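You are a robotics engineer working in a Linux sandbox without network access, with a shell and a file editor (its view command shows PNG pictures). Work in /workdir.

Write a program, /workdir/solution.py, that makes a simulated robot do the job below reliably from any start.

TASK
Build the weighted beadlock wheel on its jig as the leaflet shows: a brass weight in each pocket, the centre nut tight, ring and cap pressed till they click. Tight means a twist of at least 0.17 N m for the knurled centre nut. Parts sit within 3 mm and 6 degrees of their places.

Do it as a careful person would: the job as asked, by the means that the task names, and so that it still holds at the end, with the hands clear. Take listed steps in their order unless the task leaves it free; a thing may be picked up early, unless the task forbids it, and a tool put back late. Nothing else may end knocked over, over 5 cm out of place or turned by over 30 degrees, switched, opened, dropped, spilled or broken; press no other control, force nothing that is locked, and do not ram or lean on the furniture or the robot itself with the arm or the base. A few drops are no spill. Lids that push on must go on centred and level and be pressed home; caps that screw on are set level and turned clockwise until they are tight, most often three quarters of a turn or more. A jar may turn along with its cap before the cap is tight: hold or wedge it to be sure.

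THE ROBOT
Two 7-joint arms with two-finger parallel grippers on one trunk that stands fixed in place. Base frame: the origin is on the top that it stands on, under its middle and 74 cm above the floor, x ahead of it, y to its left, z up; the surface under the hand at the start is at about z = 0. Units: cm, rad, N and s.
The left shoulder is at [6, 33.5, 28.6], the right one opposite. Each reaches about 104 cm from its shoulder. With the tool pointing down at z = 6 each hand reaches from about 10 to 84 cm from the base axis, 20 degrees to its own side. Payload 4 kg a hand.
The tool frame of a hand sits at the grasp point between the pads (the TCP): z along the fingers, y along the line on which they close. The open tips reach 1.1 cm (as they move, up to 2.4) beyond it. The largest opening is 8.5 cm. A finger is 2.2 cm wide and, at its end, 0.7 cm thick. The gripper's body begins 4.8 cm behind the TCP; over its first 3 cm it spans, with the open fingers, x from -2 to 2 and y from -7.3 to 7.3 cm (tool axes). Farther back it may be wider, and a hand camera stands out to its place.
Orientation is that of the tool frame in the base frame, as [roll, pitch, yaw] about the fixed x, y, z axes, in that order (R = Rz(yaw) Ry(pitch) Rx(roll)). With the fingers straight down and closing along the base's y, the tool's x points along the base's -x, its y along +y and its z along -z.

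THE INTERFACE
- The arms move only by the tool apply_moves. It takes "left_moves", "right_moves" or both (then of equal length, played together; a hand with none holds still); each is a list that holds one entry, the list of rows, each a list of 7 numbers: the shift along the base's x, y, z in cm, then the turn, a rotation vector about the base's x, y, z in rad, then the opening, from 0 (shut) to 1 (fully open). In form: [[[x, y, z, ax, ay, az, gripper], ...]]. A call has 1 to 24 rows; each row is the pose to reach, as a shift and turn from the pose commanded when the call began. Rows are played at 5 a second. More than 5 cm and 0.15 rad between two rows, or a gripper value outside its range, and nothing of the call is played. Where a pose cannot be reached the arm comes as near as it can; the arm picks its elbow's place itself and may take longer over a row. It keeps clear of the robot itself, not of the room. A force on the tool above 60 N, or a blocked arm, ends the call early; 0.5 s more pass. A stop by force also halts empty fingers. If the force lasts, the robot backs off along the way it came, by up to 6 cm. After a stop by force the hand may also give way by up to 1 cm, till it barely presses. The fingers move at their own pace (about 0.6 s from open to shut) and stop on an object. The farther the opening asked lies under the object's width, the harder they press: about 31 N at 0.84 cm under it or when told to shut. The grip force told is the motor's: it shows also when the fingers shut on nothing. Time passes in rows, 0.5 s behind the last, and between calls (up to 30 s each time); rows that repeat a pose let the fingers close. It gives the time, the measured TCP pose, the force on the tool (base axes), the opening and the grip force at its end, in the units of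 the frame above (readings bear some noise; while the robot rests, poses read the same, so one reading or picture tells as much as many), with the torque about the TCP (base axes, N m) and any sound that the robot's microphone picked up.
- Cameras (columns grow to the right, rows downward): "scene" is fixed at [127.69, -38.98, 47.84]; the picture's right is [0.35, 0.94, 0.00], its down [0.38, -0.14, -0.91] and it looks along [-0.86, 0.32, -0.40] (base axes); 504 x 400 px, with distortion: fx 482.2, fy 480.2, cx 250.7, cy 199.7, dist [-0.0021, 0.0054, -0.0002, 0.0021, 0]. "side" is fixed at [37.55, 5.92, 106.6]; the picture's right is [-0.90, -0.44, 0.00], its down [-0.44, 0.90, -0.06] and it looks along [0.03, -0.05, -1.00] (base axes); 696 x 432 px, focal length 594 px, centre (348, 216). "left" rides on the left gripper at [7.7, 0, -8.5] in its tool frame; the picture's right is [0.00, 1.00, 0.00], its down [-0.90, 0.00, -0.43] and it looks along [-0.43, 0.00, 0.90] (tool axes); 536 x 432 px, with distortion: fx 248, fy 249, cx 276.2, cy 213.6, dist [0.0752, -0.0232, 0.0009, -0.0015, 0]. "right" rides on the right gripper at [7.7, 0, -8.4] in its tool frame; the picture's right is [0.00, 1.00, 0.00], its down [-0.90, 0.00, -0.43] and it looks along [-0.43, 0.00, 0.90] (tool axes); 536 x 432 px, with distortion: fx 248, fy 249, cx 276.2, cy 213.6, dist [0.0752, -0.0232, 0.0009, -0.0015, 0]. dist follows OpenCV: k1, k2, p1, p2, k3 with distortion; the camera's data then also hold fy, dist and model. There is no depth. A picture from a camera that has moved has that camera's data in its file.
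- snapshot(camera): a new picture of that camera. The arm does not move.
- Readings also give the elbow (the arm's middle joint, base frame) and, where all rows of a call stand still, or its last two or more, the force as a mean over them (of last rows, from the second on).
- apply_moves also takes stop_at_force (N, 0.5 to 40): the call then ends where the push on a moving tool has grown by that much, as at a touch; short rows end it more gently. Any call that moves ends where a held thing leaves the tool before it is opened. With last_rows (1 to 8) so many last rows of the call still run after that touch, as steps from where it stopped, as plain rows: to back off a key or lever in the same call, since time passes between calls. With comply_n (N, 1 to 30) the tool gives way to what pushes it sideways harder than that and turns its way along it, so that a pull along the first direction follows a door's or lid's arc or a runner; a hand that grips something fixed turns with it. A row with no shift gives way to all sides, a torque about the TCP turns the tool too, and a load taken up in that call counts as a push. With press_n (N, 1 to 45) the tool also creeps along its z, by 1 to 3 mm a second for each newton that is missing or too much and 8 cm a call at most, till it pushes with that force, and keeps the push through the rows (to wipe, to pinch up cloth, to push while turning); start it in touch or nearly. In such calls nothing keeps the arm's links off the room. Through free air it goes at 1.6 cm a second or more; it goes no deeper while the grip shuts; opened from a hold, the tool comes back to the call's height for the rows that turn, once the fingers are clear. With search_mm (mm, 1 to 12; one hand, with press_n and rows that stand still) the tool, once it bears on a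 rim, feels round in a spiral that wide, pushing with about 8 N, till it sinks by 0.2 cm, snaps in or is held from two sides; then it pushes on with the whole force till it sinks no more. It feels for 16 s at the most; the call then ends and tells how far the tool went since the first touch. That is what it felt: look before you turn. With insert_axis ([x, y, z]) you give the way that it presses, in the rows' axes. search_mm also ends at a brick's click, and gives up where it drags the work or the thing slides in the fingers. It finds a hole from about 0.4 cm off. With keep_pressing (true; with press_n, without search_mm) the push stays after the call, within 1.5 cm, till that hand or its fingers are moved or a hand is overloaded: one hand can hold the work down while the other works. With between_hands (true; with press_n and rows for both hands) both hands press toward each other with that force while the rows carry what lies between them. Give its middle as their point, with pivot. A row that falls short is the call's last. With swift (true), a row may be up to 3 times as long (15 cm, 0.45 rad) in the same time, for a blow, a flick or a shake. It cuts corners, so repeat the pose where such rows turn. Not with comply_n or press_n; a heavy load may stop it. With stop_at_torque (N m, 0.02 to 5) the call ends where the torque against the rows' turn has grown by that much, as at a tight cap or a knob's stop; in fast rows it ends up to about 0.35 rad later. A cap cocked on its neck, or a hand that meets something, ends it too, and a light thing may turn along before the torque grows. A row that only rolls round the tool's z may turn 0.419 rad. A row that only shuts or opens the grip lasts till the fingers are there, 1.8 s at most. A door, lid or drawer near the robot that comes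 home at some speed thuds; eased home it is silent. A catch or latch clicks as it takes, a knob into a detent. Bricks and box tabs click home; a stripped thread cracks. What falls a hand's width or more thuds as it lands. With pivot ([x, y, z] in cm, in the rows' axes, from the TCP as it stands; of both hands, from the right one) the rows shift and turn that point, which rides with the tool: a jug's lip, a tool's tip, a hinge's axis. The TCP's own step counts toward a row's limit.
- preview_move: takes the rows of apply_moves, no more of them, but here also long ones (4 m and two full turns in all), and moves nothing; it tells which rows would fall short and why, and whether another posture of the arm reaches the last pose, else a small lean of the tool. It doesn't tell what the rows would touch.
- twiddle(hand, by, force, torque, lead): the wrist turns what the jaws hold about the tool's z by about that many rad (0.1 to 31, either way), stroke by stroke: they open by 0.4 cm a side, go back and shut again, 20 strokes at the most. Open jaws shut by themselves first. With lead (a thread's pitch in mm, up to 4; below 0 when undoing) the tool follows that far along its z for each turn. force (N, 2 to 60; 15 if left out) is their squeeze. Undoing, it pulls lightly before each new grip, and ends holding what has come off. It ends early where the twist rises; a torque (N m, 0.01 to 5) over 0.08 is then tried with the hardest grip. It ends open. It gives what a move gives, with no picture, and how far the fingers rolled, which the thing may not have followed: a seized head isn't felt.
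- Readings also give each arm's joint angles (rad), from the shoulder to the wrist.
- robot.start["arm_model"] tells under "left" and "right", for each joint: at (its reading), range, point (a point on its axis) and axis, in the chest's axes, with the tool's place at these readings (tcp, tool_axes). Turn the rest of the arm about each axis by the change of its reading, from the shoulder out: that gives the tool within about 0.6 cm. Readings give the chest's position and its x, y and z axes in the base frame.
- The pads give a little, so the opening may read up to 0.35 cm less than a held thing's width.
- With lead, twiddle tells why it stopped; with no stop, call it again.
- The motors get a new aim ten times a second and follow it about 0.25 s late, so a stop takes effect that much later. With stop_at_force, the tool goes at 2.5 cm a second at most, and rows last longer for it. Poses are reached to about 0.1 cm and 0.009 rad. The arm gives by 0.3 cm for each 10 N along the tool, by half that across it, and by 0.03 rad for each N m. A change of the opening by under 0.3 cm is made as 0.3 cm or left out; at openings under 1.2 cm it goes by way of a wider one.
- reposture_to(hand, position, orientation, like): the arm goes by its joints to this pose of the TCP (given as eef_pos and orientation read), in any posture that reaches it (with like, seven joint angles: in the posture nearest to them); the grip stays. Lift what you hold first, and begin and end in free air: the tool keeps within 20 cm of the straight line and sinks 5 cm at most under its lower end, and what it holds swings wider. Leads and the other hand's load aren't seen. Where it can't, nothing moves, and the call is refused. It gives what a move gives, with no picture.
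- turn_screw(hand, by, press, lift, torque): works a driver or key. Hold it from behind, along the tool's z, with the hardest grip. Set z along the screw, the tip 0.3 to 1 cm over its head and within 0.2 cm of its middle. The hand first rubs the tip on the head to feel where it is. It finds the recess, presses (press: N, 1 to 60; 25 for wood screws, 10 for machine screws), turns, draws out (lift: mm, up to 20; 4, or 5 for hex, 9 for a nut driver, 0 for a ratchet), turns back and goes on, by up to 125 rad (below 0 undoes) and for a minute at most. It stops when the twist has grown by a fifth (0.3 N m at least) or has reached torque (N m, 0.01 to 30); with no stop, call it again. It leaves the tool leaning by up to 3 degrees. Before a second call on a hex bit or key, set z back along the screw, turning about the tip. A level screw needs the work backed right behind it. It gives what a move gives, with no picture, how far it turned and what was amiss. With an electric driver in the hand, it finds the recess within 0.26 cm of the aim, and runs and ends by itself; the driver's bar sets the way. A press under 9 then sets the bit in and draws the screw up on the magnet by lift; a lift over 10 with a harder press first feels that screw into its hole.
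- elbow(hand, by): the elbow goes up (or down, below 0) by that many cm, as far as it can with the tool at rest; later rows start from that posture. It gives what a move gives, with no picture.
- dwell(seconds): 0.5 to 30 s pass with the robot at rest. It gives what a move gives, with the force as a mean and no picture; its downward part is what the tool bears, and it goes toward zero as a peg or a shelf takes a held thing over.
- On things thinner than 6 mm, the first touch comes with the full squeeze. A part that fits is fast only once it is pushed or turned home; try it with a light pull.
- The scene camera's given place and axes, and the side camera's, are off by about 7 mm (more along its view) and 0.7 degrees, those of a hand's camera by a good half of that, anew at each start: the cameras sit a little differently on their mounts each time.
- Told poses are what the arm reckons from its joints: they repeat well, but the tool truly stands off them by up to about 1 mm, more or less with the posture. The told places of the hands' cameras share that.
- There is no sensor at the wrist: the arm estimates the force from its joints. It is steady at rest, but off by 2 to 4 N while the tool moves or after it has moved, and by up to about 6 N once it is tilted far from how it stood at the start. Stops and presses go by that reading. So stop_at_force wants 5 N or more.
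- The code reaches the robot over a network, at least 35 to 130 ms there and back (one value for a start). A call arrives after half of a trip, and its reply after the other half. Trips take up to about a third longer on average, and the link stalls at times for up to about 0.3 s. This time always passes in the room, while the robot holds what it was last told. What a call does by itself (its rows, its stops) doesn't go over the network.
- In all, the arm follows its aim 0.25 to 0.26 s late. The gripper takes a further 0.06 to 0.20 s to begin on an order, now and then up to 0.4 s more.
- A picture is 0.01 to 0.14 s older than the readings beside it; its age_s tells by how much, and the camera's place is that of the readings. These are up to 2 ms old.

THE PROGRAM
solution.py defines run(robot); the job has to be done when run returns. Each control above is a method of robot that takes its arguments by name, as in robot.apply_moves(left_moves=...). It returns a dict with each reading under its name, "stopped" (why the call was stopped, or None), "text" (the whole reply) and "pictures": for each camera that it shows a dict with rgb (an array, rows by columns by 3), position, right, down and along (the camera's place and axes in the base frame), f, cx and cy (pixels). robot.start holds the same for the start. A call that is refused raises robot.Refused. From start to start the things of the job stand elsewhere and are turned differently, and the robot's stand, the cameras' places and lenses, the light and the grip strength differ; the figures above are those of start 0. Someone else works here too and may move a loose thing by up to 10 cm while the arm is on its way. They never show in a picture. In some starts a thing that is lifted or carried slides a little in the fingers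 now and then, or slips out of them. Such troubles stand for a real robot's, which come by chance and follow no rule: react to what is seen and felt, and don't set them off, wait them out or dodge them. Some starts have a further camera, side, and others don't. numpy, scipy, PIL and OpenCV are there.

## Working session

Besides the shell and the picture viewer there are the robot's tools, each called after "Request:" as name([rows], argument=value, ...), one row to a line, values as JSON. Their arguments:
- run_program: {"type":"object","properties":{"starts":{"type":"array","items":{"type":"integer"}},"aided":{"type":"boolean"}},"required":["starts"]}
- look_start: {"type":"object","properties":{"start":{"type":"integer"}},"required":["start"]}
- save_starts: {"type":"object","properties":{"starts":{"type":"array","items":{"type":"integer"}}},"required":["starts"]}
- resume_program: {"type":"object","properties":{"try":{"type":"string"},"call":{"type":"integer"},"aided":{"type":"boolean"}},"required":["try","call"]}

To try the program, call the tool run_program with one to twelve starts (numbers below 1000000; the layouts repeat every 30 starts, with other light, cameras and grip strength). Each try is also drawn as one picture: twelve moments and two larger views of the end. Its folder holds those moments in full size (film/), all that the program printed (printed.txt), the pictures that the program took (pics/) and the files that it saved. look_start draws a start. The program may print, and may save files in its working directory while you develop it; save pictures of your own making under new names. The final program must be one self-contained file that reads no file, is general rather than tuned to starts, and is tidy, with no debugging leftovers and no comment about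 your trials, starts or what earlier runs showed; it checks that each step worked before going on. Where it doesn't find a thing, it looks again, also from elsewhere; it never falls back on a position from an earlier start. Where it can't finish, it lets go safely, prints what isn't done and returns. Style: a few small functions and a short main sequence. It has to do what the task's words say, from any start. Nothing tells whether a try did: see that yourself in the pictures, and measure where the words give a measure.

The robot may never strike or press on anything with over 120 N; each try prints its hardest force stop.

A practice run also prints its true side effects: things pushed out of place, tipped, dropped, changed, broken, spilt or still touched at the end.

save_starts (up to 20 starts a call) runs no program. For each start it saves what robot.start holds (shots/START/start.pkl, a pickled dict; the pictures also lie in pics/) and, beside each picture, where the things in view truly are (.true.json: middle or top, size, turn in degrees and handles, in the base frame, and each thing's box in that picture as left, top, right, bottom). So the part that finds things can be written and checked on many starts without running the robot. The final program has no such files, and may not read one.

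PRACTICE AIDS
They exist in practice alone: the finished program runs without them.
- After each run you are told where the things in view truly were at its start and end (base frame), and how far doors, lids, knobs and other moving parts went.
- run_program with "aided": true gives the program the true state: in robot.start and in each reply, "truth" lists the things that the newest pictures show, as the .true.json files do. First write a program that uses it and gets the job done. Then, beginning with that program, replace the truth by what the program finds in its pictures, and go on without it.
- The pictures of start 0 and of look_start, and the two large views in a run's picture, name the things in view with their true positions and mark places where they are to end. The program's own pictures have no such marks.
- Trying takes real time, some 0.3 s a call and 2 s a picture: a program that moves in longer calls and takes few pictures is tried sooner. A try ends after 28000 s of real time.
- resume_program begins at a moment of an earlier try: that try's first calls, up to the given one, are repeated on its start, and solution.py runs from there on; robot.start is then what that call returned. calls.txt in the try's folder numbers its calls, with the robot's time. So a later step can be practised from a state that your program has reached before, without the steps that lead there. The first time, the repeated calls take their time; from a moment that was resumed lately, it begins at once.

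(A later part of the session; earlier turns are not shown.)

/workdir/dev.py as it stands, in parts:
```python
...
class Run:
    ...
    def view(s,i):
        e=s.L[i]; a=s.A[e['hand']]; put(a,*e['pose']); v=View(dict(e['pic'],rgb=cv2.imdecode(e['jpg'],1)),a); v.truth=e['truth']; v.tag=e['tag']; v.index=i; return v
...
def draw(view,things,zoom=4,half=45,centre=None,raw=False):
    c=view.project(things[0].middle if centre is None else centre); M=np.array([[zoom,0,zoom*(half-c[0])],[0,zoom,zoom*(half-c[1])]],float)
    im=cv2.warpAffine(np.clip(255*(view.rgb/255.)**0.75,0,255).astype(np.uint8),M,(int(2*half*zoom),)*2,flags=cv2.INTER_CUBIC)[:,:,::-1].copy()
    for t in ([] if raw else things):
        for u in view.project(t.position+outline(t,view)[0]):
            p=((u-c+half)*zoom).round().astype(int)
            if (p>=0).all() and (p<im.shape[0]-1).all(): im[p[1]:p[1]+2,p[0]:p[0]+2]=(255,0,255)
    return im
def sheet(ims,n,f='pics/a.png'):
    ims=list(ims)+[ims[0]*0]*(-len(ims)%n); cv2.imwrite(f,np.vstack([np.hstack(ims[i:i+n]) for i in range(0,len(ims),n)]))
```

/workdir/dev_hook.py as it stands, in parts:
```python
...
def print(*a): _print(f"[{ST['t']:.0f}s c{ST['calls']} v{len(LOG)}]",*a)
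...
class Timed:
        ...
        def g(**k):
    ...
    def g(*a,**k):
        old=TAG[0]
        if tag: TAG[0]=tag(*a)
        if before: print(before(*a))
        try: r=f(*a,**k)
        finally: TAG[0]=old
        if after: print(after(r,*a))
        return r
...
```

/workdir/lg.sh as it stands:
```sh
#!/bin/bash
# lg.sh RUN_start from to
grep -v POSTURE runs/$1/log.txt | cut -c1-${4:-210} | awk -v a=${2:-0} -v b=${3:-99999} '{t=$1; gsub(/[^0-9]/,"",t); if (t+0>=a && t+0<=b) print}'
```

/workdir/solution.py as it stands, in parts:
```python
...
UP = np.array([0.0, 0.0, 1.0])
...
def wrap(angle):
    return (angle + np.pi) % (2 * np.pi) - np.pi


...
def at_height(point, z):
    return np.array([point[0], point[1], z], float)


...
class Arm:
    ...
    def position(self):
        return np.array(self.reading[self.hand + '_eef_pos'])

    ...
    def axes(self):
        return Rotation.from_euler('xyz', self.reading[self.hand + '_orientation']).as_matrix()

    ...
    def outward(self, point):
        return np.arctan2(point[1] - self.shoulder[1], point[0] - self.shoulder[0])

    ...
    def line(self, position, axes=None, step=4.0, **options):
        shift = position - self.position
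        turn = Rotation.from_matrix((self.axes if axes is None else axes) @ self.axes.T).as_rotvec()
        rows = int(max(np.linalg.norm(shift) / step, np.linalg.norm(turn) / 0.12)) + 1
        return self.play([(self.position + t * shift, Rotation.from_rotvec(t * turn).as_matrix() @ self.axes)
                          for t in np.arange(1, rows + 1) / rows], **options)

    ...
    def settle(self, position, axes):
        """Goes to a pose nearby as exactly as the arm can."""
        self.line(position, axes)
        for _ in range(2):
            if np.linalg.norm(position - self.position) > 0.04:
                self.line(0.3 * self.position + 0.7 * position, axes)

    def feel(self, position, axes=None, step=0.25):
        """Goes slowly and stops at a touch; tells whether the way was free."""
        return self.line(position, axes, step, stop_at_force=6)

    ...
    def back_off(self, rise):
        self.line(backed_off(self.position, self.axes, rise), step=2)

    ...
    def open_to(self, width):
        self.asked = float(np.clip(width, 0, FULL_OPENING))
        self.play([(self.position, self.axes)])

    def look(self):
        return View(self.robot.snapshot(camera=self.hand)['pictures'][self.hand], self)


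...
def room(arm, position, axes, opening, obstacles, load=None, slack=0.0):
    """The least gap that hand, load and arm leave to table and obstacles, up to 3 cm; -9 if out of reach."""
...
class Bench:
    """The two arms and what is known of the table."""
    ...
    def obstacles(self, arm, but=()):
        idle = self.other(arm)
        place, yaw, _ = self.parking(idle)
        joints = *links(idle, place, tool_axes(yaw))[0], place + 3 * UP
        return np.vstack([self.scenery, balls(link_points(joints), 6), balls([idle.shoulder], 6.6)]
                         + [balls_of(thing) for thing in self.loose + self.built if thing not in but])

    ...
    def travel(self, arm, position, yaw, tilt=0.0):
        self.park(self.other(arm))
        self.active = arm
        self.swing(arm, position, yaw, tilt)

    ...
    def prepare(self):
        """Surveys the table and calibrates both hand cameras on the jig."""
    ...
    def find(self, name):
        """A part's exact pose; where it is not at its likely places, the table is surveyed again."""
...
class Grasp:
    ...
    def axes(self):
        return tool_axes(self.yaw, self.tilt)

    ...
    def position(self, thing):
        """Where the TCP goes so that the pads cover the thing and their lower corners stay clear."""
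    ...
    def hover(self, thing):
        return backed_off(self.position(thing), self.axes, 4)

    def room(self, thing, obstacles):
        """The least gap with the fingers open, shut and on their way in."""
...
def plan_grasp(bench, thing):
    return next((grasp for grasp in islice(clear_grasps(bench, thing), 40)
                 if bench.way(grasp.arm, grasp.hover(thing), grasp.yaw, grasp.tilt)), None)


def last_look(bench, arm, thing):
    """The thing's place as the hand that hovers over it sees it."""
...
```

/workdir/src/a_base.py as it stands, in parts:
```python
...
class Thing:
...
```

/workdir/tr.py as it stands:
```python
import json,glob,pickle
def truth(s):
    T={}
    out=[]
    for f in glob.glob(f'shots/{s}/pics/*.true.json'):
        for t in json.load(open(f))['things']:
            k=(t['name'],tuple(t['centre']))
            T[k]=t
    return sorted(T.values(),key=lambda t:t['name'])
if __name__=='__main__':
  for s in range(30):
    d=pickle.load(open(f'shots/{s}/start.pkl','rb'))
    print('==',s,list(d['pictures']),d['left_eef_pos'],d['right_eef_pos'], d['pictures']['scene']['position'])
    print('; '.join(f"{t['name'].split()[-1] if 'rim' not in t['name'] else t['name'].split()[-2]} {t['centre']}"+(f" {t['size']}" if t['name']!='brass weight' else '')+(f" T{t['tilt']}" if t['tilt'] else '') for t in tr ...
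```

```bash
cd /workdir; ./lg.sh 033_start217 1915 2300 230 | grep -v "^\[.*stock"
```

```text
[1921s c1095 v303]   inspect outer rim[ 18. -18.] -> outer rim[ 18.08 -18.     0.  ] q0.49 err[0.18 0.1  0.01]
[1930s c1104 v305]   sight 0.06 q0.48 err[-0.    0.12 -0.09] T1 o5.64
[1932s c1105 v305]     ~  l  [18.06, -18.06, 8.79] F [0.6, -0.4, -1.0] ['row 4: the held thing left the tool'] 
[1933s c1106 v305] Trying again, as the outer rim slipped out of the fingers.
[2009s c1143 v321]    true odd: []
[2009s c1143 v321] == outer rim
[2029s c1149 v323]   inspect outer rim[ 18.   -17.25] -> outer rim[ 18.01 -17.26   0.  ] q0.50 err[0.11 0.04 0.01]
[2039s c1158 v325]   sight 0.00 q0.45 err[-0.02  0.12  0.01] o5.6
[2040s c1159 v325]   picked left rel0.0 tilt0 off0 gap1.1 o5.6 load outer rim[-0.03  0.    2.35] ax[ 0. -0. -1.] q0.00
[2042s c1161 v326]   sight 0.03 q0.49 err[ 0.03  0.09 -0.03] T1 o5.6
[2050s c1166 v326]     ~  l  [20.61, -4.97, 10.2] F [-1.0, 0.1, 0.8] ['row 15: F'] 
[2050s c1166 v326]   lower [-0.02  0.04  0.05]
[2051s c1167 v326]     ~  l  [20.61, -4.98, 10.2] F [-0.7, 0.2, 0.8] ['row 3: F'] 
[2053s c1169 v326] == ring
[2061s c1173 v328]   inspect ring[ 29.5  -24.25] -> ring[ 29.55 -24.25   2.2 ] q0.54 err[ 0.15  0.05 -0.05]
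[2072s c1181 v329] Trying again, as the fingers missed the ring.
[2072s c1181 v329] == ring
[2078s c1185 v331]   inspect ring[ 29.55 -24.25] -> ring[ 27.12 -24.37   2.2 ] q0.29 err[ 0.32 -0.07  0.25] T21
[2096s c1195 v332] Trying again, as the fingers missed the ring.
[2096s c1195 v332] == ring
[2102s c1199 v334]   inspect ring[ 27.12 -24.37] -> None 
[2179s c1236 v350]    true odd: [('ring', [26.2, -22.1, 1.7], 33)]
[2202s c1242 v352]   inspect ring[ 26.   -21.75] -> ring[ 26.5  -22.05   1.54] ax[-0.55  0.07  0.83] q0.61 err[0.17 0.06 0.04] T33
[2218s c1252 v353] Trying again, as the fingers missed the ring.
[2218s c1252 v353] == ring
[2227s c1256 v355]   inspect ring[ 26.5  -22.05] -> ring[ 25.7 -24.5   0. ] q0.25 err[ 0.5   0.   -1.46] T32
[2227s c1256 v355] Trying again, as the ring cannot be gripped where it is.
[2227s c1256 v355] == ring
[2238s c1260 v357]   inspect ring[ 25.7 -24.5] -> ring[ 25.51 -24.51   1.54] ax[-0.53  0.12  0.84] q0.62 err[0.18 0.01 0.04] T32
[2252s c1268 v358]     ~  l  [24.35, -24.23, 3.53] F [0.7, 0.4, 0.0] ['row 1: the held thing left the tool'] 
[2254s c1270 v358] Trying again, as the fingers missed the ring.
[2254s c1270 v358] == ring
[2260s c1274 v360]   inspect ring[ 25.51 -24.51] -> ring[ 24.68 -26.73   0.  ] q0.28 err[ 0.28 -0.03 -1.15] T25
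[2267s c1278 v361]     ~  l  [24.8, -26.64, 3.88] F [-0.1, 0.7, 0.3] ['row 3: F'] 
[2268s c1279 v361] Trying again, as the fingers met something beside the ring.
[2268s c1279 v361] == ring
[2275s c1283 v363]   inspect ring[ 24.68 -26.73] -> ring[ 24.6  -26.72   1.24] ax[-0.44  0.06  0.9 ] q0.67 err[ 0.1  -0.    0.06] T25
[2295s c1294 v364] Stopped, as the fingers missed the ring. Not done: ring, nut, cap.
```

```bash
cd /workdir; ./lg.sh 033_start213 150 330 330; echo; ./lg.sh 033_start212 862 920 260
```

```text
[153s c78 v32] cal right [ 0.01 -0.16  0.26 -0.4  -0.06  0.42] [20.53  0.02  0.  ]
[153s c78 v32] stock tyre[28. 33.]0.86 hub[ 27. -32.]0.94 disc[ 20. -15.]0.94 ring[ 34. -16.]0.90 cap[26. -8.]0.94 plate[ 4. 24.]0.80 inner rim[32. 10.]0.79 outer rim[ 31. -26.]0.72 nut[ 18. -22.]0.86 weight[14.  8.]0.93 weight[14. -4.]0.93 weight[10. -9.]0.91 weight[ 9. 14.]0.90 weight[7. 6.]0.88 weight[22.  1.]0.87
[153s c78 v32]    true odd: []
[164s c82 v34]   inspect weight[22.5  1. ] -> weight[22.61  1.14  0.8 ] q0.48 err[0.01 0.04 0.  ]
[173s c91 v36]   sight 0.03 q0.40 err[-0.06  0.01 -0.  ] o1.08
[175s c92 v36]   picked right rel-0.6 tilt0 off-0.55 gap1.1 o1.08 load weight[-0.48 -0.    3.84] ax[-0.  0. -1.] q0.00
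[182s c95 v36]     ~  r  [16.21, -9.54, 3.82] F [-1.2, 0.1, 2.1] ['row 10: F'] 
[184s c97 v36]   put down weight[ 16. -10.   0.] q0.00
[184s c97 v36] == hub
[194s c101 v38]   inspect hub[ 27.25 -32.  ] -> hub[ 26.84 -32.23   0.  ] q0.35 err[ 0.04 -0.03  0.  ]
[215s c110 v40]   sight -0.12 q0.23 err[ 0.1  -0.01  0.  ] o1.4
[216s c111 v40]   picked left rel0.5 tilt0 off0 gap1.1 o1.4 load hub[ 0.02 -0.01  3.75] ax[-0.  0. -1.] q0.00
[219s c113 v41]   sight -0.15 q0.27 err[ 0.08 -0.09  0.  ] o1.4
[222s c114 v41]     ~  l  [20.54, 0.0, 8.64] F [-0.3, 0.0, -0.5] ['row 13: the held thing left the tool'] 
[223s c115 v41] Trying again, as the hub slipped out of the fingers.
[298s c152 v57] stock tyre[28. 33.]0.86 hub[10. 10.]0.93 disc[ 20. -15.]0.94 ring[ 34. -16.]0.91 cap[26. -8.]0.94 plate[ 4. 24.]0.80 inner rim[32. 10.]0.79 outer rim[ 31. -26.]0.71 nut[ 18. -22.]0.87 weight[14.  8.]0.94 weight[14. -4.]0.93 weight[ 16. -10.]0.91 weight[10. -9.]0.90 weight[ 9. 14.]0.90 weight[7. 6.]0.88
[298s c152 v57]    true odd: [('hub', [11.7, 8.5, 0.8], 97)]
[298s c152 v57] == hub
[315s c157 v59]   inspect hub[10.    9.75] -> hub[ 8.47 10.56  1.32] ax[ 0.86 -0.5  -0.11] q0.30 err[0.11 0.09 0.07] T97
[315s c157 v59] Trying again, as the hub cannot be gripped where it is.
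[315s c157 v59] == hub
[323s c161 v61]   inspect hub[ 8.47 10.56] -> hub[ 8.53 10.54  1.32] ax[ 0.86 -0.5  -0.11] q0.32 err[0.17 0.08 0.07] T97
[323s c161 v61] Trying again, as the hub cannot be gripped where it is.
[323s c161 v61] == hub
[330s c165 v63]   inspect hub[ 8.53 10.54] -> hub[ 8.53 10.57  1.32] ax[ 0.85 -0.51 -0.11] q0.34 err[0.14 0.07 0.07] T97
[330s c165 v63] Trying again, as the hub cannot be gripped where it is.
[330s c165 v63] == hub

[862s c479 v153] stock tyre[44. 34.]0.88 ring[ 37. -15.]0.87 cap[ 26. -32.]0.88 plate[36.  8.]0.94 outer rim[ 16. -21.]0.79 nut[30.  1.]0.66 weight[41.  8.]0.89 weight[10.  2.]0.81 weight[35. 16.]0.80 weight[17. 10.]0.79 weight[28. 11.]0.74
[862s c479 v153]    true odd: [('weight', [9.4, 1.8, 0.6], 90), ('weight', [27.0, 4.5, 5.5], 180), ('weight', [27.8, 11.3, 0.6], 90)]
[862s c479 v153] == weight
[874s c483 v155]   inspect weight[35.25 15.75] -> weight[35.33 15.89  0.  ] q0.49 err[-0.07  0.09  0.  ]
[883s c492 v157]   sight 0.06 q0.45 err[-0.11  0.01 -0.  ] T1 o1.08
[885s c493 v157]   picked left rel0.0 tilt0 off0 gap1.1 o1.08 load weight[-0.1   0.    3.85] ax[ 0. -0. -1.] q0.00
[889s c495 v158]   sight 0.06 q0.29 err[-0.03  0.03 -0.04] o1.08
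[895s c500 v158]     ~  l  [26.81, 6.1, 9.64] F [0.0, 2.0, 2.0] ['row 5: F'] 
[898s c502 v158]   lower [ 0.01 -0.06 -0.03]
[900s c505 v158]     ~  l  [26.78, 6.18, 14.98] F [0.1, -0.3, 0.9] ["left hand out of reach, approached as far as the arm can: row 1 (row 1: the arm would meet the robot's body; short by 1.9 cm and 0.017 rad)"] [1.876, 1.025, 1.792, 2.117, -0.991, 1.452, -0.48
[905s c507 v158] Trying again, as the left arm was held up on its way.
[905s c507 v158] == weight
[915s c512 v160]   inspect weight[27.75 11.25] -> weight[26.71 11.57  0.52] ax[ 0.99 -0.14  0.  ] q0.33 err[-0.    0.12 -0.08] T90
```

```bash
cd /workdir; sed -n '1170,1198p' runs/033_start217/calls.txt | cut -c1-260; cat > /tmp/a.py <<'E'
exec(open('dev.py').read())
R=Run('runs/033_start217')
ims=[]
for i in (326,327,328,329,330,331):
    v=R.view(i); print(i,v.tag,v.hand[0],v.hand[2],[(t['centre'],t['tilt']) for t in v.truth if 'ring' in t['name']])
    ims.append(draw(v,[Thing('ring',np.array([29.55,-24.25,2.2]))],zoom=2,half=100))
sheet(ims,3)
E
python /tmp/a.py 2>&1 | tail; cp /tmp/a.py t_a.py; python t_a.py
```

```text
1170 2056.2 s apply_moves
1171 2056.3 s snapshot
1172 2060.8 s apply_moves
1173 2060.8 s snapshot
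1174 2064.4 s apply_moves
1175 2064.4 s snapshot
1176 2065.2 s apply_moves
1177 2066.8 s apply_moves
1178 2067.5 s apply_moves
1179 2069.1 s apply_moves
1180 2070.5 s apply_moves
1181 2071.6 s apply_moves
1182 2073.8 s apply_moves
1183 2073.8 s snapshot
1184 2078.3 s apply_moves
1185 2078.4 s snapshot
1186 2086.8 s apply_moves
1187 2086.8 s snapshot
1188 2087.8 s apply_moves
1189 2089.6 s apply_moves
1190 2090.3 s apply_moves
1191 2091.1 s apply_moves
1192 2091.8 s apply_moves
1193 2093.2 s apply_moves
1194 2095.0 s apply_moves
1195 2096.1 s apply_moves
1196 2097.5 s apply_moves
1197 2097.6 s snapshot
1198 2102.1 s apply_moves
326 close ring 326 29.50 -24.25 2.20 [ 30.19 -23.54   8.89] 4.01 [([29.4, -24.3, 2.5], 0), ([29.6, -20.1, 1.1], 0)]
327 close ring 326 29.50 -24.25 2.20 [ 28.54 -24.3    9.13] 4.01 [([29.4, -24.3, 2.5], 0), ([29.6, -20.1, 1.1], 0)]
328 hover ring [ 29.52 -24.27   8.19] 6.8 [([29.4, -24.3, 2.5], 0), ([29.6, -20.1, 1.1], 0)]
329 close ring 329 29.55 -24.25 2.20 [ 30.28 -23.55   8.94] 4.01 [([26.8, -24.3, 2.2], 21), ([28.8, -20.1, 1.1], 0)]
330 close ring 329 29.55 -24.25 2.20 [ 28.49 -24.29   9.  ] 3.95 [([26.8, -24.3, 2.2], 21), ([28.8, -20.1, 1.1], 0)]
331 hover ring [ 27.14 -24.33   8.25] 6.8 [([26.8, -24.3, 2.2], 21), ([28.8, -20.1, 1.1], 0)]
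326 close ring 326 29.50 -24.25 2.20 [ 30.19 -23.54   8.89] 4.01 [([29.4, -24.3, 2.5], 0), ([29.6, -20.1, 1.1], 0)]
327 close ring 326 29.50 -24.25 2.20 [ 28.54 -24.3    9.13] 4.01 [([29.4, -24.3, 2.5], 0), ([29.6, -20.1, 1.1], 0)]
328 hover ring [ 29.52 -24.27   8.19] 6.8 [([29.4, -24.3, 2.5], 0), ([29.6, -20.1, 1.1], 0)]
329 close ring 329 29.55 -24.25 2.20 [ 30.28 -23.55   8.94] 4.01 [([26.8, -24.3, 2.2], 21), ([28.8, -20.1, 1.1], 0)]
330 close ring 329 29.55 -24.25 2.20 [ 28.49 -24.29   9.  ] 3.95 [([26.8, -24.3, 2.2], 21), ([28.8, -20.1, 1.1], 0)]
331 hover ring [ 27.14 -24.33   8.25] 6.8 [([26.8, -24.3, 2.2], 21), ([28.8, -20.1, 1.1], 0)]
```

View /workdir/pics/a.png

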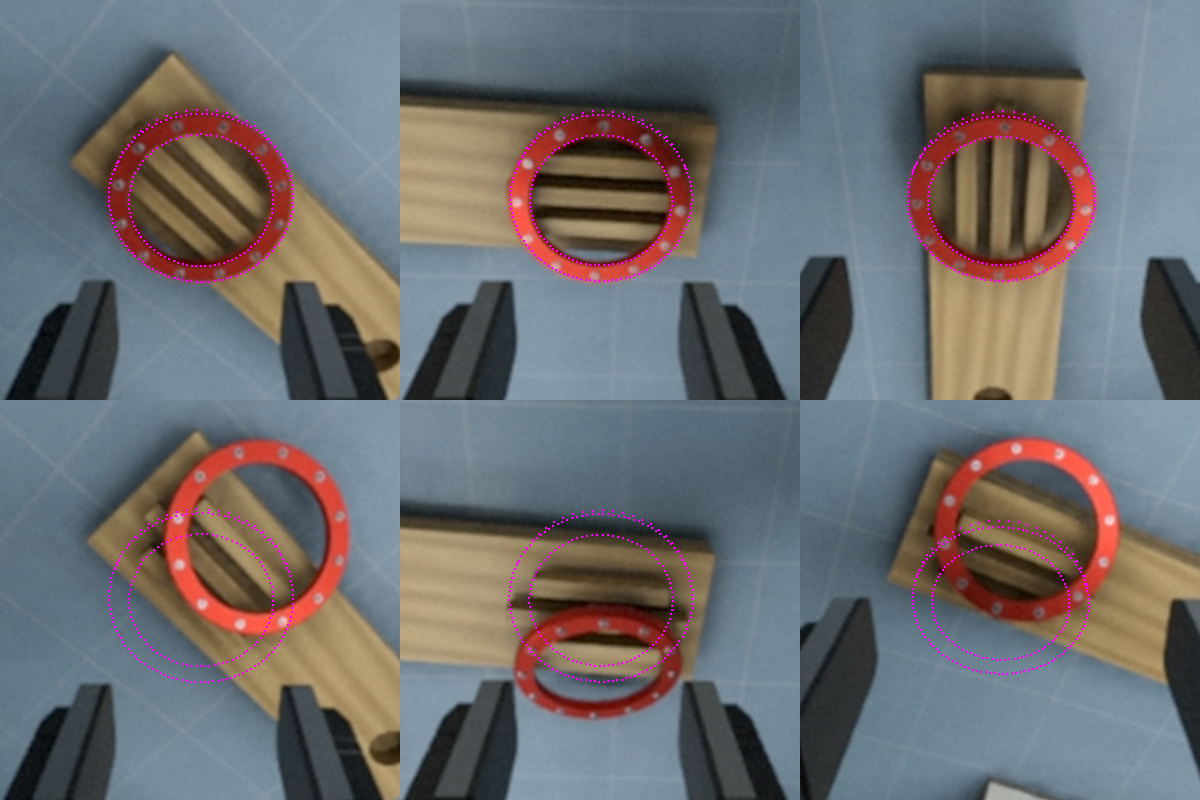

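```bash
cd /workdir; cat mk_ex.py; ls ex_*; grep -h -B3 "load ring" runs/03*/log.txt runs/029*/log.txt | grep -E "inspect ring|picked" | cut -c1-130 | paste - - | sed 's/\[[0-9]*s c[0-9]* v[0-9]*\]//g' | awk '{$1=$1};1' | cut -c1-200 | head -40
```

```text
"""mk_ex.py RUN file: solution.py = src + hook + state of that run + experiment(bench) from file"""
import sys,glob,pickle,base64,os
run,f=sys.argv[1:3]; D=pickle.load(open(run+'/views.pkl','rb'))
S=dict(mount={h:list(map(float,m)) for h,m in D['mount'].items()},jig={h:list(map(float,m)) for h,m in D['jig'].items()})
s=''.join(open(x).read() for x in sorted(glob.glob('src/*.py')))+open('dev_hook.py').read()
s+=f"\nSTATE={S!r}\nMAPB={base64.b64encode(open(run+'/map.npz','rb').read())!r}\nCHECK={D.get('checks',{}).get(int(sys.argv[3])) if len(sys.argv)>3 else None!r}\n"+'''
def _run(robot):
    import io,base64
    b=Bench(robot); b.survey=Survey.__new__(Survey); M=dict(np.load(io.BytesIO(base64.b64decode(MAPB)))); Survey.wood=property(lambda s,f=Survey.wood.fget:f(s) if hasattr(s,'layers') else M['wood']); b.survey.__dict__.update({k:M[k] for k in('mat','tall','table')})
    for a in b.arms: a.mount=np.array(STATE['mount'][a.hand]); a.jig=np.array(STATE['jig'][a.hand])
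    b.jig=b.arms[0].jig; b.built=[Thing('jig',b.jig)]; b.scenery=np.vstack([robot_balls(),scenery_balls(b.survey,b.jig)])
    if CHECK:
        mk=lambda L:[Thing(n,np.array(p),np.array(a),q) for n,p,a,q in L]
        b.loose,b.built,b.pockets,b.filled=mk(CHECK['loose']),mk(CHECK['built']),np.array(CHECK['pockets']),np.array(CHECK['filled']); b.active=b.arms[CHECK['active']]
    experiment(b)
'''+open(f).read()
open('solution.py','w').write(s)
ex_cap.py
ex_cock.py
ex_drop.py
ex_fault.py
ex_hub.py
ex_keep.py
inspect ring[ 43.25 -35. ] -> ring[ 43.37 -35.07 2.2 ] q0.59 err[-0.03 -0.07 -0.05] picked right rel-0.9 tilt0 off0 gap1.1 o5.64 load ring[-0.07 0. 2.04] ax[ 0. 0. -1.] q0.00
inspect ring[ 37.5 -32. ] -> ring[ 37.56 -32.07 2.2 ] q0.59 err[ 0.06 -0.07 -0.05] picked right rel1.2 tilt0 off0 gap1.1 o5.68 load ring[0.03 0. 2.05] ax[-0. -0. -1.] q0.00
inspect ring[ 29. -12.] -> ring[ 28.91 -12.05 2.2 ] q0.63 err[ 0.11 -0.05 -0.05] picked left rel-0.5 tilt0 off0 gap1.1 o5.68 load ring[-0.03 0. 2.11] ax[ 0. -0. -1.] q0.00
inspect ring[ 39.75 -27.75] -> ring[ 39.87 -27.7 2.2 ] q0.62 err[-0.03 -0. -0.05] picked right rel-1.3 tilt0 off0 gap1.1 o5.63 load ring[-0.02 0. 2.1 ] ax[ 0. 0. -1.] q0.00
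inspect ring[ 44.5 -17.25] -> ring[ 44.4 -17.13 2.2 ] q0.60 err[ 0.1 -0.03 -0.05] picked right rel1.2 tilt0 off0 gap1.1 o5.67 load ring[0.01 0. 2.09] ax[-0. -0. -1.] q0.00
inspect ring[ 28.75 -29.5 ] -> ring[ 28.76 -29.72 2.2 ] q0.52 err[ 0.06 -0.02 -0.05] picked left rel0.4 tilt0 off0 gap1.1 o5.68 load ring[-0.03 0. 2.01] ax[ 0. 0.01 -1. ] q0.00
inspect ring[ 38.5 -42. ] -> ring[ 38.53 -42.19 2.2 ] q0.59 err[ 0.03 0.01 -0.05] picked right rel-1.2 tilt0 off0 gap1.1 o5.64 load ring[0. 0. 2.07] ax[-0. -0.01 -1. ] q0.00
inspect ring[ 39.25 -21. ] -> ring[ 39.26 -21.04 2.2 ] q0.57 err[ 0.06 0.06 -0.05] picked right rel-1.4 tilt0 off0 gap1.1 o5.7 load ring[-0.03 0. 2.03] ax[ 0. -0. -1.] q0.00
inspect ring[ 41. -22.5] -> ring[ 41.06 -22.51 2.2 ] q0.59 err[ 0.06 0.09 -0.05] picked right rel1.3 tilt0 off0 gap1.1 o5.64 load ring[0.01 0. 2.13] ax[ 0. -0. -1.] q0.00
inspect ring[ 35. -35.] -> ring[ 35.03 -35.01 2.2 ] q0.61 err[ 0.03 -0.01 -0.05] picked right rel-1.4 tilt0 off0 gap1.1 o5.64 load ring[-0.01 0. 2.09] ax[ 0. -0. -1.] q0.00
inspect ring[ 35. -40.5] -> ring[ 35.1 -40.54 2.2 ] q0.64 err[-0. -0.04 -0.05] picked right rel-0.9 tilt0 off0 gap1.1 o5.63 load ring[-0.07 0. 1.97] ax[ 0. -0.01 -1. ] q0.00
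inspect ring[ 38. -30.25] -> ring[ 38.02 -30.32 2.2 ] q0.60 err[-0.08 0.08 -0.05] picked right rel1.4 tilt0 off0 gap1.1 o5.64 load ring[-0.05 -0. 2.07] ax[ 0. 0. -1.] q0.00
inspect ring[ 27.75 -31. ] -> ring[ 27.72 -31.06 2.2 ] q0.63 err[ 0.02 0.04 -0.05] picked left rel2.2 tilt0 off0 gap1.1 o5.69 load ring[ 0.09 -0. 2.07] ax[-0.01 0. -1. ] q0.00
inspect ring[ 21.25 -23.25] -> ring[ 21.35 -23.15 0. ] q0.69 err[-0.05 0.15 -0.05] T180 picked left rel0.0 tilt0 off0 gap1.1 o5.69 load ring[-0.01 0. 2.02] ax[-0. -0. -1.] q0.00
inspect ring[ 40.25 -16.5 ] -> ring[ 40.12 -16.47 2.2 ] q0.60 err[ 0.02 -0.07 -0.05] picked left rel-0.3 tilt0 off0 gap1.1 o5.64 load ring[ 0.05 -0. 2. ] ax[ 0. 0.01 -1. ] q0.00
inspect ring[ 44.25 -17. ] -> ring[ 44.27 -17.05 2.2 ] q0.59 err[-0.03 0.05 -0.05] picked left rel-0.4 tilt0 off0 gap1.1 o5.66 load ring[ 0.04 -0. 2.04] ax[ 0. 0. -1.] q0.00
inspect ring[41.25 -9. ] -> ring[41.15 -8.88 2.2 ] q0.61 err[-0.05 0.12 -0.05] picked right rel0.7 tilt0 off0 gap1.1 o5.63 load ring[-0.03 -0. 2.03] ax[ 0. 0. -1.] q0.00
inspect ring[ 41.56 -19.72] -> ring[ 41.56 -19.71 2.2 ] q0.55 err[-0.14 0.09 -0.05] picked right rel0.4 tilt0 off0 gap1.1 o5.69 load ring[ 0.05 -0. 2.1 ] ax[ 0. 0. -1.] q0.00
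inspect ring[ 33.25 -16. ] -> ring[ 33.32 -15.99 2.2 ] q0.63 err[ 0.02 0.01 -0.05] picked right rel0.0 tilt0 off0 gap1.1 o5.68 load ring[0.06 0. 2.04] ax[ 0. 0. -1.] q0.00
inspect ring[ 40.25 -24.25] -> ring[ 40.2 -24.32 2.2 ] q0.60 err[-0.1 -0.02 -0.05] picked right rel1.3 tilt0 off0 gap1.1 o5.67 load ring[0. 0. 2.1] ax[ 0. 0. -1.] q0.00
inspect ring[ 37. -15.5] -> ring[ 37.02 -15.34 2.2 ] q0.57 err[-0.08 0.06 -0.05] picked left rel-0.3 tilt0 off0 gap1.1 o5.67 load ring[-0.01 0. 2.04] ax[ 0. 0. -1.] q0.00
inspect ring[ 29.35 -24.37] -> ring[ 29.24 -24.35 2.2 ] q0.60 err[-0.16 -0.05 -0.05] picked left rel-0.5 tilt0 off0 gap1.1 o5.68 load ring[-0.06 0. 2.14] ax[ 0. -0. -1.] q0.00
inspect ring[ 38.94 -21.17] -> ring[ 38.96 -21.18 2.2 ] q0.60 err[-0.04 0.02 -0.05] picked right rel1.3 tilt0 off0 gap1.1 o5.68 load ring[0.04 0. 2.07] ax[ 0. -0. -1.] q0.00
inspect ring[62. 7.5] -> ring[62.04 7.58 2.2 ] q0.53 err[ 0.04 -0.12 -0.05] picked left rel0.4 tilt0 off0 gap1.1 o5.68 load ring[0.01 0. 2.07] ax[ 0. -0. -1.] q0.00
inspect ring[ 37.25 -26.25] -> ring[ 37.18 -26.13 2.2 ] q0.61 err[-0.02 -0.03 -0.05] picked right rel1.3 tilt0 off0 gap1.1 o5.67 load ring[0.03 0. 2.07] ax[-0. -0. -1.] q0.00
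```

```bash
cd /workdir; cat > ex_ring.py <<'E'

def _run(robot):
    b=Bench(robot); b.prepare()
    k=int(abs(robot.start['pictures']['scene']['position'][0])*1e4)
    ring=b.find('ring'); g=plan_grasp(b,ring); arm=g.arm
    rest=[t for t in ST['truth'] if t['name']=='ring rest'][0]; print(rest)
    long=np.radians(rest['yaw'])
    def true():
        arm.look(); t=[t for t in ST['truth'] if t['name']=='beadlock ring'][0]; return np.array(t['centre']),t['tilt'],[x['centre'] for x in ST['truth'] if x['name']=='ring rest']
    for dz,dy in (-0.2,0),(-0.2,0.25),(-0.2,-0.4),(-0.4,0.25),(0,0),(0,0.15),(0,-0.25),(0,0.4),(0.1,0.15),(0.15,-0.25),(0.2,0.25),(0.3,0.25):
        for q in 0,1:
            yaws=[long+q*np.pi/2+n*np.pi for n in (0,1)]
            g.yaw=min(yaws,key=lambda y:abs(wrap(y-arm.outward(ring.position)))); g.gap=1.1
            if g.room(ring,b.obstacles(arm,but=[ring]))<0: print('no room',q); continue
            arm.asked=6.8; b.travel(arm,g.hover(ring),g.yaw,0)
            ring=last_look(b,arm,ring); c,tilt,r=true()
            if tilt>5: print('tilted',c,tilt,r); return
            place=g.position(ring)+dz*UP+dy*g.axes[:,1]
            arm.line(place+2*UP,g.axes); free=arm.feel(place,g.axes,0.4); arm.settle(place,g.axes); z=arm.position[2]-place[2]
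            arm.open_to(0); o=arm.opening; c2,t2,r2=true()
            print(f'TEST dz{dz} dy{dy} q{q} free{free} z{z:.2f} o{o} F{arm.reading[arm.hand+"_wrist_force"]} tilt{t2} moved{c2-c} {r2}')
            if abs(o-5.65)<0.3: arm.settle(at_height(place-dy*g.axes[:,1],arm.position[2]),g.axes)
            arm.open_to(6.8); arm.back_off(4)
E
(cat src/*.py dev_hook.py ex_ring.py) > solution.py
```

```text
(no output)
```

Request:
run_program(starts=[217,211,215], aided=true)

```text
start 217: the program ran to its end; ended at 201 s after 111 calls; force stops 0; side effects: none; picture: runs/034_start217/film.png
truly, at the start (base frame, cm): hex hub middle [11.8, 3.2, 3.9], turned -8.0 degrees; brass disc middle [21.3, -42.0, 0.4], turned 51.0 degrees; inner rim middle [32.4, -1.7, 0.9], turned 135.0 degrees; trail tyre middle [31.1, 21.2, 1.9], turned -88.0 degrees; retaining plate middle [32.8, 11.2, 0.6], turned 11.0 degrees; spoked outer rim middle [8.5, -20.1, 0.6], turned 11.0 degrees; brass weight middle [24.5, 31.9, 1.1], turned 172.0 degrees; brass weight middle [20.6, 35.1, 1.1], turned -166.0 degrees; brass weight middle [7.1, 8.9, 1.1], turned -73.0 degrees; brass weight middle [35.0, -19.0, 1.1], turned 47.0 degrees; brass weight middle [11.7, -2.7, 1.1], turned -126.0 degrees; brass weight middle [7.2, 1.5, 1.1], turned 134.0 degrees; beadlock ring middle [29.4, -24.3, 2.5], turned -92.0 degrees; knurled centre nut middle [18.0, -30.9, 0.8], turned 124.0 degrees; hub cap middle [34.9, -36.7, 0.6], turned 154.0 degrees; leaflet middle [51.1, -0.8, 13.3], turned -94.0 degrees
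truly, at the end (base frame, cm): hex hub middle [11.8, 3.2, 3.9], turned -8.0 degrees; brass disc middle [21.3, -42.0, 0.4], turned 51.0 degrees; inner rim middle [32.4, -1.7, 0.9], turned 135.0 degrees; trail tyre middle [31.1, 21.2, 1.9], turned -88.0 degrees; retaining plate middle [32.8, 11.2, 0.6], turned 11.0 degrees; spoked outer rim middle [8.5, -20.1, 0.6], turned 11.0 degrees; brass weight middle [24.5, 31.9, 1.1], turned 172.0 degrees; brass weight middle [20.6, 35.1, 1.1], turned -166.0 degrees; brass weight middle [7.1, 8.9, 1.1], turned -73.0 degrees; brass weight middle [35.0, -19.0, 1.1], turned 47.0 degrees; brass weight middle [11.7, -2.7, 1.1], turned -126.0 degrees; brass weight middle [7.2, 1.5, 1.1], turned 134.0 degrees; beadlock ring middle [29.5, -24.2, 2.5], turned -92.0 degrees; knurled centre nut middle [18.0, -30.9, 0.8], turned 124.0 degrees; hub cap middle [34.9, -36.7, 0.6], turned 154.0 degrees; ring rest middle [29.6, -20.1, 1.1], turned -92.0 degrees

start 211: the program ran to its end; ended at 180 s after 97 calls; force stops 0; side effects: none; picture: runs/034_start211/film.png
truly, at the start (base frame, cm): hex hub middle [27.5, -23.0, 3.9], turned 37.0 degrees; brass disc middle [21.8, -9.6, 0.4], turned 115.0 degrees; inner rim middle [38.3, -21.7, 0.9], turned 73.0 degrees; trail tyre middle [46.9, 19.4, 1.9], turned 101.0 degrees; retaining plate middle [31.2, 21.7, 0.6], turned 92.0 degrees; spoked outer rim middle [26.7, -54.8, 0.6], turned 178.0 degrees; brass weight middle [26.1, 17.3, 1.1], turned 63.0 degrees; brass weight middle [11.2, 2.7, 1.1], turned -51.0 degrees; brass weight middle [35.6, -6.9, 1.1], turned -157.0 degrees; brass weight middle [41.1, -4.0, 1.1], turned -11.0 degrees; brass weight middle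 [43.9, -7.5, 1.1], turned -147.0 degrees; brass weight middle [43.8, -29.3, 1.1], turned 31.0 degrees; beadlock ring middle [35.1, -40.5, 2.5], turned -78.0 degrees; knurled centre nut middle [22.5, -24.1, 0.8], turned -131.0 degrees; hub cap middle [19.4, -42.4, 0.6], turned -81.0 degrees; weight block middle [29.2, 1.0, 0.6], turned -90.0 degrees
truly, at the end (base frame, cm): hex hub middle [27.5, -23.0, 3.9], turned 37.0 degrees; brass disc middle [21.8, -9.6, 0.4], turned 115.0 degrees; inner rim middle [38.3, -21.7, 0.9], turned 73.0 degrees; trail tyre middle [46.9, 19.4, 1.9], turned 101.0 degrees; retaining plate middle [31.2, 21.7, 0.6], turned 92.0 degrees; spoked outer rim middle [26.7, -54.8, 0.6], turned 178.0 degrees; brass weight middle [26.1, 17.3, 1.1], turned 63.0 degrees; brass weight middle [11.2, 2.7, 1.1], turned -51.0 degrees; brass weight middle [35.6, -6.9, 1.1], turned -157.0 degrees; brass weight middle [41.1, -4.0, 1.1], turned -11.0 degrees; brass weight middle [43.9, -7.5, 1.1], turned -147.0 degrees; brass weight middle [43.8, -29.3, 1.1], turned 31.0 degrees; beadlock ring middle [35.1, -40.6, 2.5], turned -78.0 degrees; knurled centre nut middle [22.5, -24.1, 0.8], turned -131.0 degrees; hub cap middle [19.4, -42.4, 0.6], turned -81.0 degrees; ring rest middle [34.2, -36.4, 1.1], turned -78.0 degrees

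start 215: the program ran to its end; ended at 230 s after 152 calls; force stops 0; side effects: none; picture: runs/034_start215/film.png
truly, at the start (base frame, cm): hex hub middle [44.0, -2.9, 3.9], turned 5.0 degrees; brass disc middle [38.3, -8.6, 0.4], turned 85.0 degrees; inner rim middle [17.2, 14.6, 0.9], turned -58.0 degrees; trail tyre middle [41.4, 26.2, 1.9], turned -86.0 degrees; retaining plate middle [45.8, 4.0, 0.6], turned -123.0 degrees; spoked outer rim middle [18.7, -7.4, 0.6], turned 109.0 degrees; brass weight middle [33.9, 2.6, 1.1], turned 26.0 degrees; brass weight middle [16.3, 21.0, 1.1], turned 128.0 degrees; brass weight middle [46.6, 10.2, 1.1], turned 27.0 degrees; brass weight middle [30.0, -7.2, 1.9], turned -10.0 degrees; brass weight middle [29.0, -14.1, 1.1], turned -64.0 degrees; brass weight middle [49.7, 15.6, 1.1], turned -10.0 degrees; beadlock ring middle [38.1, -30.4, 2.5], turned -86.0 degrees; knurled centre nut middle [44.7, -8.8, 0.8], turned 133.0 degrees; hub cap middle [19.1, -14.8, 0.6], turned -83.0 degrees; weight block middle [29.2, 11.0, 0.6], turned -90.0 degrees
truly, at the end (base frame, cm): hex hub middle [44.0, -2.9, 3.9], turned 5.0 degrees; brass disc middle [38.3, -8.6, 0.4], turned 85.0 degrees; inner rim middle [17.2, 14.6, 0.9], turned -58.0 degrees; trail tyre middle [41.4, 26.2, 1.9], turned -86.0 degrees; retaining plate middle [45.8, 4.0, 0.6], turned -123.0 degrees; spoked outer rim middle [18.7, -7.4, 0.6], turned 109.0 degrees; brass weight middle [33.9, 2.6, 1.1], turned 26.0 degrees; brass weight middle [16.3, 21.0, 1.1], turned 128.0 degrees; brass weight middle [46.6, 10.2, 1.1], turned 27.0 degrees; brass weight middle [30.0, -7.2, 1.9], turned -10.0 degrees; brass weight middle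 [29.0, -14.1, 1.1], turned -64.0 degrees; brass weight middle [49.7, 15.6, 1.1], turned -10.0 degrees; beadlock ring middle [38.1, -30.4, 2.5], turned -84.0 degrees; knurled centre nut middle [44.7, -8.8, 0.8], turned 133.0 degrees; hub cap middle [19.1, -14.8, 0.6], turned -83.0 degrees; ring rest middle [37.8, -26.2, 1.1], turned -86.0 degrees
```

```bash
cd /workdir; for s in 217 211 215; do echo == $s; awk '/inspect ring/{p=1} p' runs/034_start$s/log.txt | cut -c1-200|head -50; done
```

```text
== 217
[162s c82 v34]   inspect ring[ 29.5 -24. ] -> ring[ 29.41 -24.18   2.2 ] q0.58 err[ 0.01  0.12 -0.05]
[162s c82 v34] {'name': 'ring rest', 'centre': [29.6, -20.1, 1.1], 'size': [15.6, 4.8, 2.2], 'yaw': -92.0, 'tilt': 0, 'foot_top_z': [0.0, 2.2]}
[186s c95 v37] TEST dz-0.2 dy0 q0 freeTrue z-0.08 o5.68 F[-0.5, -0.5, 3.4] tilt2 moved[0.1 0.  0. ] [[29.6, -20.1, 1.1]]
[198s c107 v40] TEST dz-0.2 dy0 q1 freeTrue z-0.02 o5.68 F[-0.6, -1.1, 1.7] tilt0 moved[0. 0. 0.] [[29.6, -20.1, 1.1]]
[201s c111 v40] no room 0
[201s c111 v40] no room 1
[201s c111 v40] no room 0
[201s c111 v40] no room 1
[201s c111 v40] no room 0
[201s c111 v40] no room 1
[201s c111 v40] no room 0
[201s c111 v40] no room 1
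[201s c111 v40] no room 0
[201s c111 v40] no room 1
[201s c111 v40] no room 0
[201s c111 v40] no room 1
[201s c111 v40] no room 0
[201s c111 v40] no room 1
[201s c111 v40] no room 0
[201s c111 v40] no room 1
[201s c111 v40] no room 0
[201s c111 v40] no room 1
[201s c111 v40] no room 0
[201s c111 v40] no room 1
[201s c111 v40] no room 0
[201s c111 v40] no room 1
[201s c111 v40] wall 247 cpu 11 MB 345
== 211
[168s c83 v34]   inspect ring[ 35.  -40.5] -> ring[ 35.09 -40.57   2.2 ] q0.63 err[-0.01 -0.07 -0.05]
[168s c83 v34] {'name': 'ring rest', 'centre': [34.2, -36.4, 1.1], 'size': [15.6, 4.8, 2.2], 'yaw': -78.0, 'tilt': 0, 'foot_top_z': [0.0, 2.2]}
[176s c92 v37] TEST dz-0.2 dy0 q0 freeTrue z-0.02 o5.69 F[2.9, 0.1, 0.7] tilt1 moved[0.1 0.  0. ] [[34.2, -36.4, 1.1]]
[180s c97 v37] no room 1
[180s c97 v37] no room 0
[180s c97 v37] no room 1
[180s c97 v37] no room 0
[180s c97 v37] no room 1
[180s c97 v37] no room 0
[180s c97 v37] no room 1
[180s c97 v37] no room 0
[180s c97 v37] no room 1
[180s c97 v37] no room 0
[180s c97 v37] no room 1
[180s c97 v37] no room 0
[180s c97 v37] no room 1
[180s c97 v37] no room 0
[180s c97 v37] no room 1
[180s c97 v37] no room 0
[180s c97 v37] no room 1
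[180s c97 v37] no room 0
[180s c97 v37] no room 1
[180s c97 v37] no room 0
[180s c97 v37] no room 1
[180s c97 v37] no room 0
[180s c97 v37] no room 1
[180s c97 v37] wall 224 cpu 11 MB 346
== 215
[164s c82 v34]   inspect ring[ 38.   -30.25] -> ring[ 38.06 -30.33   2.2 ] q0.60 err[-0.04  0.07 -0.05]
[164s c82 v34] {'name': 'ring rest', 'centre': [37.8, -26.2, 1.1], 'size': [15.6, 4.8, 2.2], 'yaw': -86.0, 'tilt': 0, 'foot_top_z': [0.0, 2.2]}
[176s c92 v37] TEST dz-0.2 dy0 q0 freeTrue z-0.03 o5.67 F[-0.4, -0.5, 1.0] tilt0 moved[0. 0. 0.] [[37.8, -26.2, 1.1]]
[179s c95 v37] no room 1
[186s c104 v40] TEST dz-0.2 dy0.25 q0 freeTrue z0.03 o5.67 F[-0.9, 0.3, 0.6] tilt1 moved[0.2 0.1 0. ] [[37.8, -26.2, 1.1]]
[191s c109 v40] no room 1
[199s c119 v43] TEST dz-0.2 dy-0.4 q0 freeTrue z-0.01 o5.67 F[-0.7, 0.0, 0.7] tilt1 moved[-0.4  0.   0. ] [[37.8, -26.2, 1.1]]
[202s c122 v43] no room 1
[210s c132 v46] TEST dz-0.4 dy0.25 q0 freeTrue z-0.06 o5.67 F[-0.3, -0.9, 0.6] tilt0 moved[0.2 0.  0. ] [[37.8, -26.2, 1.1]]
[225s c147 v49] TEST dz-0.4 dy0.25 q1 freeTrue z0.01 o5.67 F[-1.3, 0.2, 8.8] tilt0 moved[ 0.  -0.1  0. ] [[37.8, -26.2, 1.1]]
[230s c152 v49] no room 0
[230s c152 v49] no room 1
[230s c152 v49] no room 0
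[230s c152 v49] no room 1
[230s c152 v49] no room 0
[230s c152 v49] no room 1
[230s c152 v49] no room 0
[230s c152 v49] no room 1
[230s c152 v49] no room 0
[230s c152 v49] no room 1
[230s c152 v49] no room 0
[230s c152 v49] no room 1
[230s c152 v49] no room 0
[230s c152 v49] no room 1
[230s c152 v49] no room 0
[230s c152 v49] no room 1
[230s c152 v49] wall 283 cpu 12 MB 335
```

```bash
cd /workdir; sed -i "/no room/d; s/(-0.2,0),(-0.2,0.25),(-0.2,-0.4),(-0.4,0.25),/(-0.2,0.25),(-0.2,-0.4),/" ex_ring.py; (cat src/*.py dev_hook.py ex_ring.py) > solution.py
```

```text
(no output)
```

Request:
run_program(starts=[217,211], aided=true)

```text
start 217: the program ran to its end; ended at 293 s after 205 calls; force stops 1, the hardest at 60 N; side effects: none; picture: runs/035_start217/film.png
truly, at the start (base frame, cm): hex hub middle [11.8, 3.2, 3.9], turned -8.0 degrees; brass disc middle [21.3, -42.0, 0.4], turned 51.0 degrees; inner rim middle [32.4, -1.7, 0.9], turned 135.0 degrees; trail tyre middle [31.1, 21.2, 1.9], turned -88.0 degrees; retaining plate middle [32.8, 11.2, 0.6], turned 11.0 degrees; spoked outer rim middle [8.5, -20.1, 0.6], turned 11.0 degrees; brass weight middle [24.5, 31.9, 1.1], turned 172.0 degrees; brass weight middle [20.6, 35.1, 1.1], turned -166.0 degrees; brass weight middle [7.1, 8.9, 1.1], turned -73.0 degrees; brass weight middle [35.0, -19.0, 1.1], turned 47.0 degrees; brass weight middle [11.7, -2.7, 1.1], turned -126.0 degrees; brass weight middle [7.2, 1.5, 1.1], turned 134.0 degrees; beadlock ring middle [29.4, -24.3, 2.5], turned -92.0 degrees; knurled centre nut middle [18.0, -30.9, 0.8], turned 124.0 degrees; hub cap middle [34.9, -36.7, 0.6], turned 154.0 degrees; leaflet middle [51.1, -0.8, 13.3], turned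 -94.0 degrees
truly, at the end (base frame, cm): hex hub middle [11.8, 3.2, 3.9], turned -8.0 degrees; brass disc middle [21.3, -42.0, 0.4], turned 51.0 degrees; inner rim middle [32.4, -1.7, 0.9], turned 135.0 degrees; trail tyre middle [31.1, 21.2, 1.9], turned -88.0 degrees; retaining plate middle [32.8, 11.2, 0.6], turned 11.0 degrees; spoked outer rim middle [8.5, -20.1, 0.6], turned 11.0 degrees; brass weight middle [24.5, 31.9, 1.1], turned 172.0 degrees; brass weight middle [20.6, 35.1, 1.1], turned -166.0 degrees; brass weight middle [7.1, 8.9, 1.1], turned -73.0 degrees; brass weight middle [35.0, -19.0, 1.1], turned 47.0 degrees; brass weight middle [11.7, -2.7, 1.1], turned -126.0 degrees; brass weight middle [7.2, 1.5, 1.1], turned 134.0 degrees; beadlock ring middle [29.9, -15.5, 4.3], turned 89.0 degrees; knurled centre nut middle [18.0, -30.9, 0.8], turned 124.0 degrees; hub cap middle [34.9, -36.7, 0.6], turned 154.0 degrees; ring rest middle [31.8, -20.4, 1.1], turned -89.0 degrees

start 211: the program ran to its end; ended at 264 s after 179 calls; force stops 0; side effects: none; picture: runs/035_start211/film.png
truly, at the start (base frame, cm): hex hub middle [27.5, -23.0, 3.9], turned 37.0 degrees; brass disc middle [21.8, -9.6, 0.4], turned 115.0 degrees; inner rim middle [38.3, -21.7, 0.9], turned 73.0 degrees; trail tyre middle [46.9, 19.4, 1.9], turned 101.0 degrees; retaining plate middle [31.2, 21.7, 0.6], turned 92.0 degrees; spoked outer rim middle [26.7, -54.8, 0.6], turned 178.0 degrees; brass weight middle [26.1, 17.3, 1.1], turned 63.0 degrees; brass weight middle [11.2, 2.7, 1.1], turned -51.0 degrees; brass weight middle [35.6, -6.9, 1.1], turned -157.0 degrees; brass weight middle [41.1, -4.0, 1.1], turned -11.0 degrees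; brass weight middle [43.9, -7.5, 1.1], turned -147.0 degrees; brass weight middle [43.8, -29.3, 1.1], turned 31.0 degrees; beadlock ring middle [35.1, -40.5, 2.5], turned -78.0 degrees; knurled centre nut middle [22.5, -24.1, 0.8], turned -131.0 degrees; hub cap middle [19.4, -42.4, 0.6], turned -81.0 degrees; weight block middle [29.2, 1.0, 0.6], turned -90.0 degrees
truly, at the end (base frame, cm): hex hub middle [27.5, -23.0, 3.9], turned 37.0 degrees; brass disc middle [21.8, -9.6, 0.4], turned 115.0 degrees; inner rim middle [38.3, -21.7, 0.9], turned 73.0 degrees; trail tyre middle [46.9, 19.4, 1.9], turned 101.0 degrees; retaining plate middle [31.2, 21.7, 0.6], turned 92.0 degrees; spoked outer rim middle [26.7, -54.8, 0.6], turned 178.0 degrees; brass weight middle [26.1, 17.3, 1.1], turned 63.0 degrees; brass weight middle [11.2, 2.7, 1.1], turned -51.0 degrees; brass weight middle [35.6, -6.9, 1.1], turned -157.0 degrees; brass weight middle [41.1, -4.0, 1.1], turned -11.0 degrees; brass weight middle [43.9, -7.5, 1.1], turned -147.0 degrees; brass weight middle [43.8, -29.3, 1.1], turned 31.0 degrees; beadlock ring middle [34.9, -40.6, 4.2], turned -83.0 degrees; knurled centre nut middle [22.5, -24.1, 0.8], turned -131.0 degrees; hub cap middle [19.4, -42.4, 0.6], turned -81.0 degrees; ring rest middle [32.9, -36.4, 1.1], turned -88.0 degrees
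```

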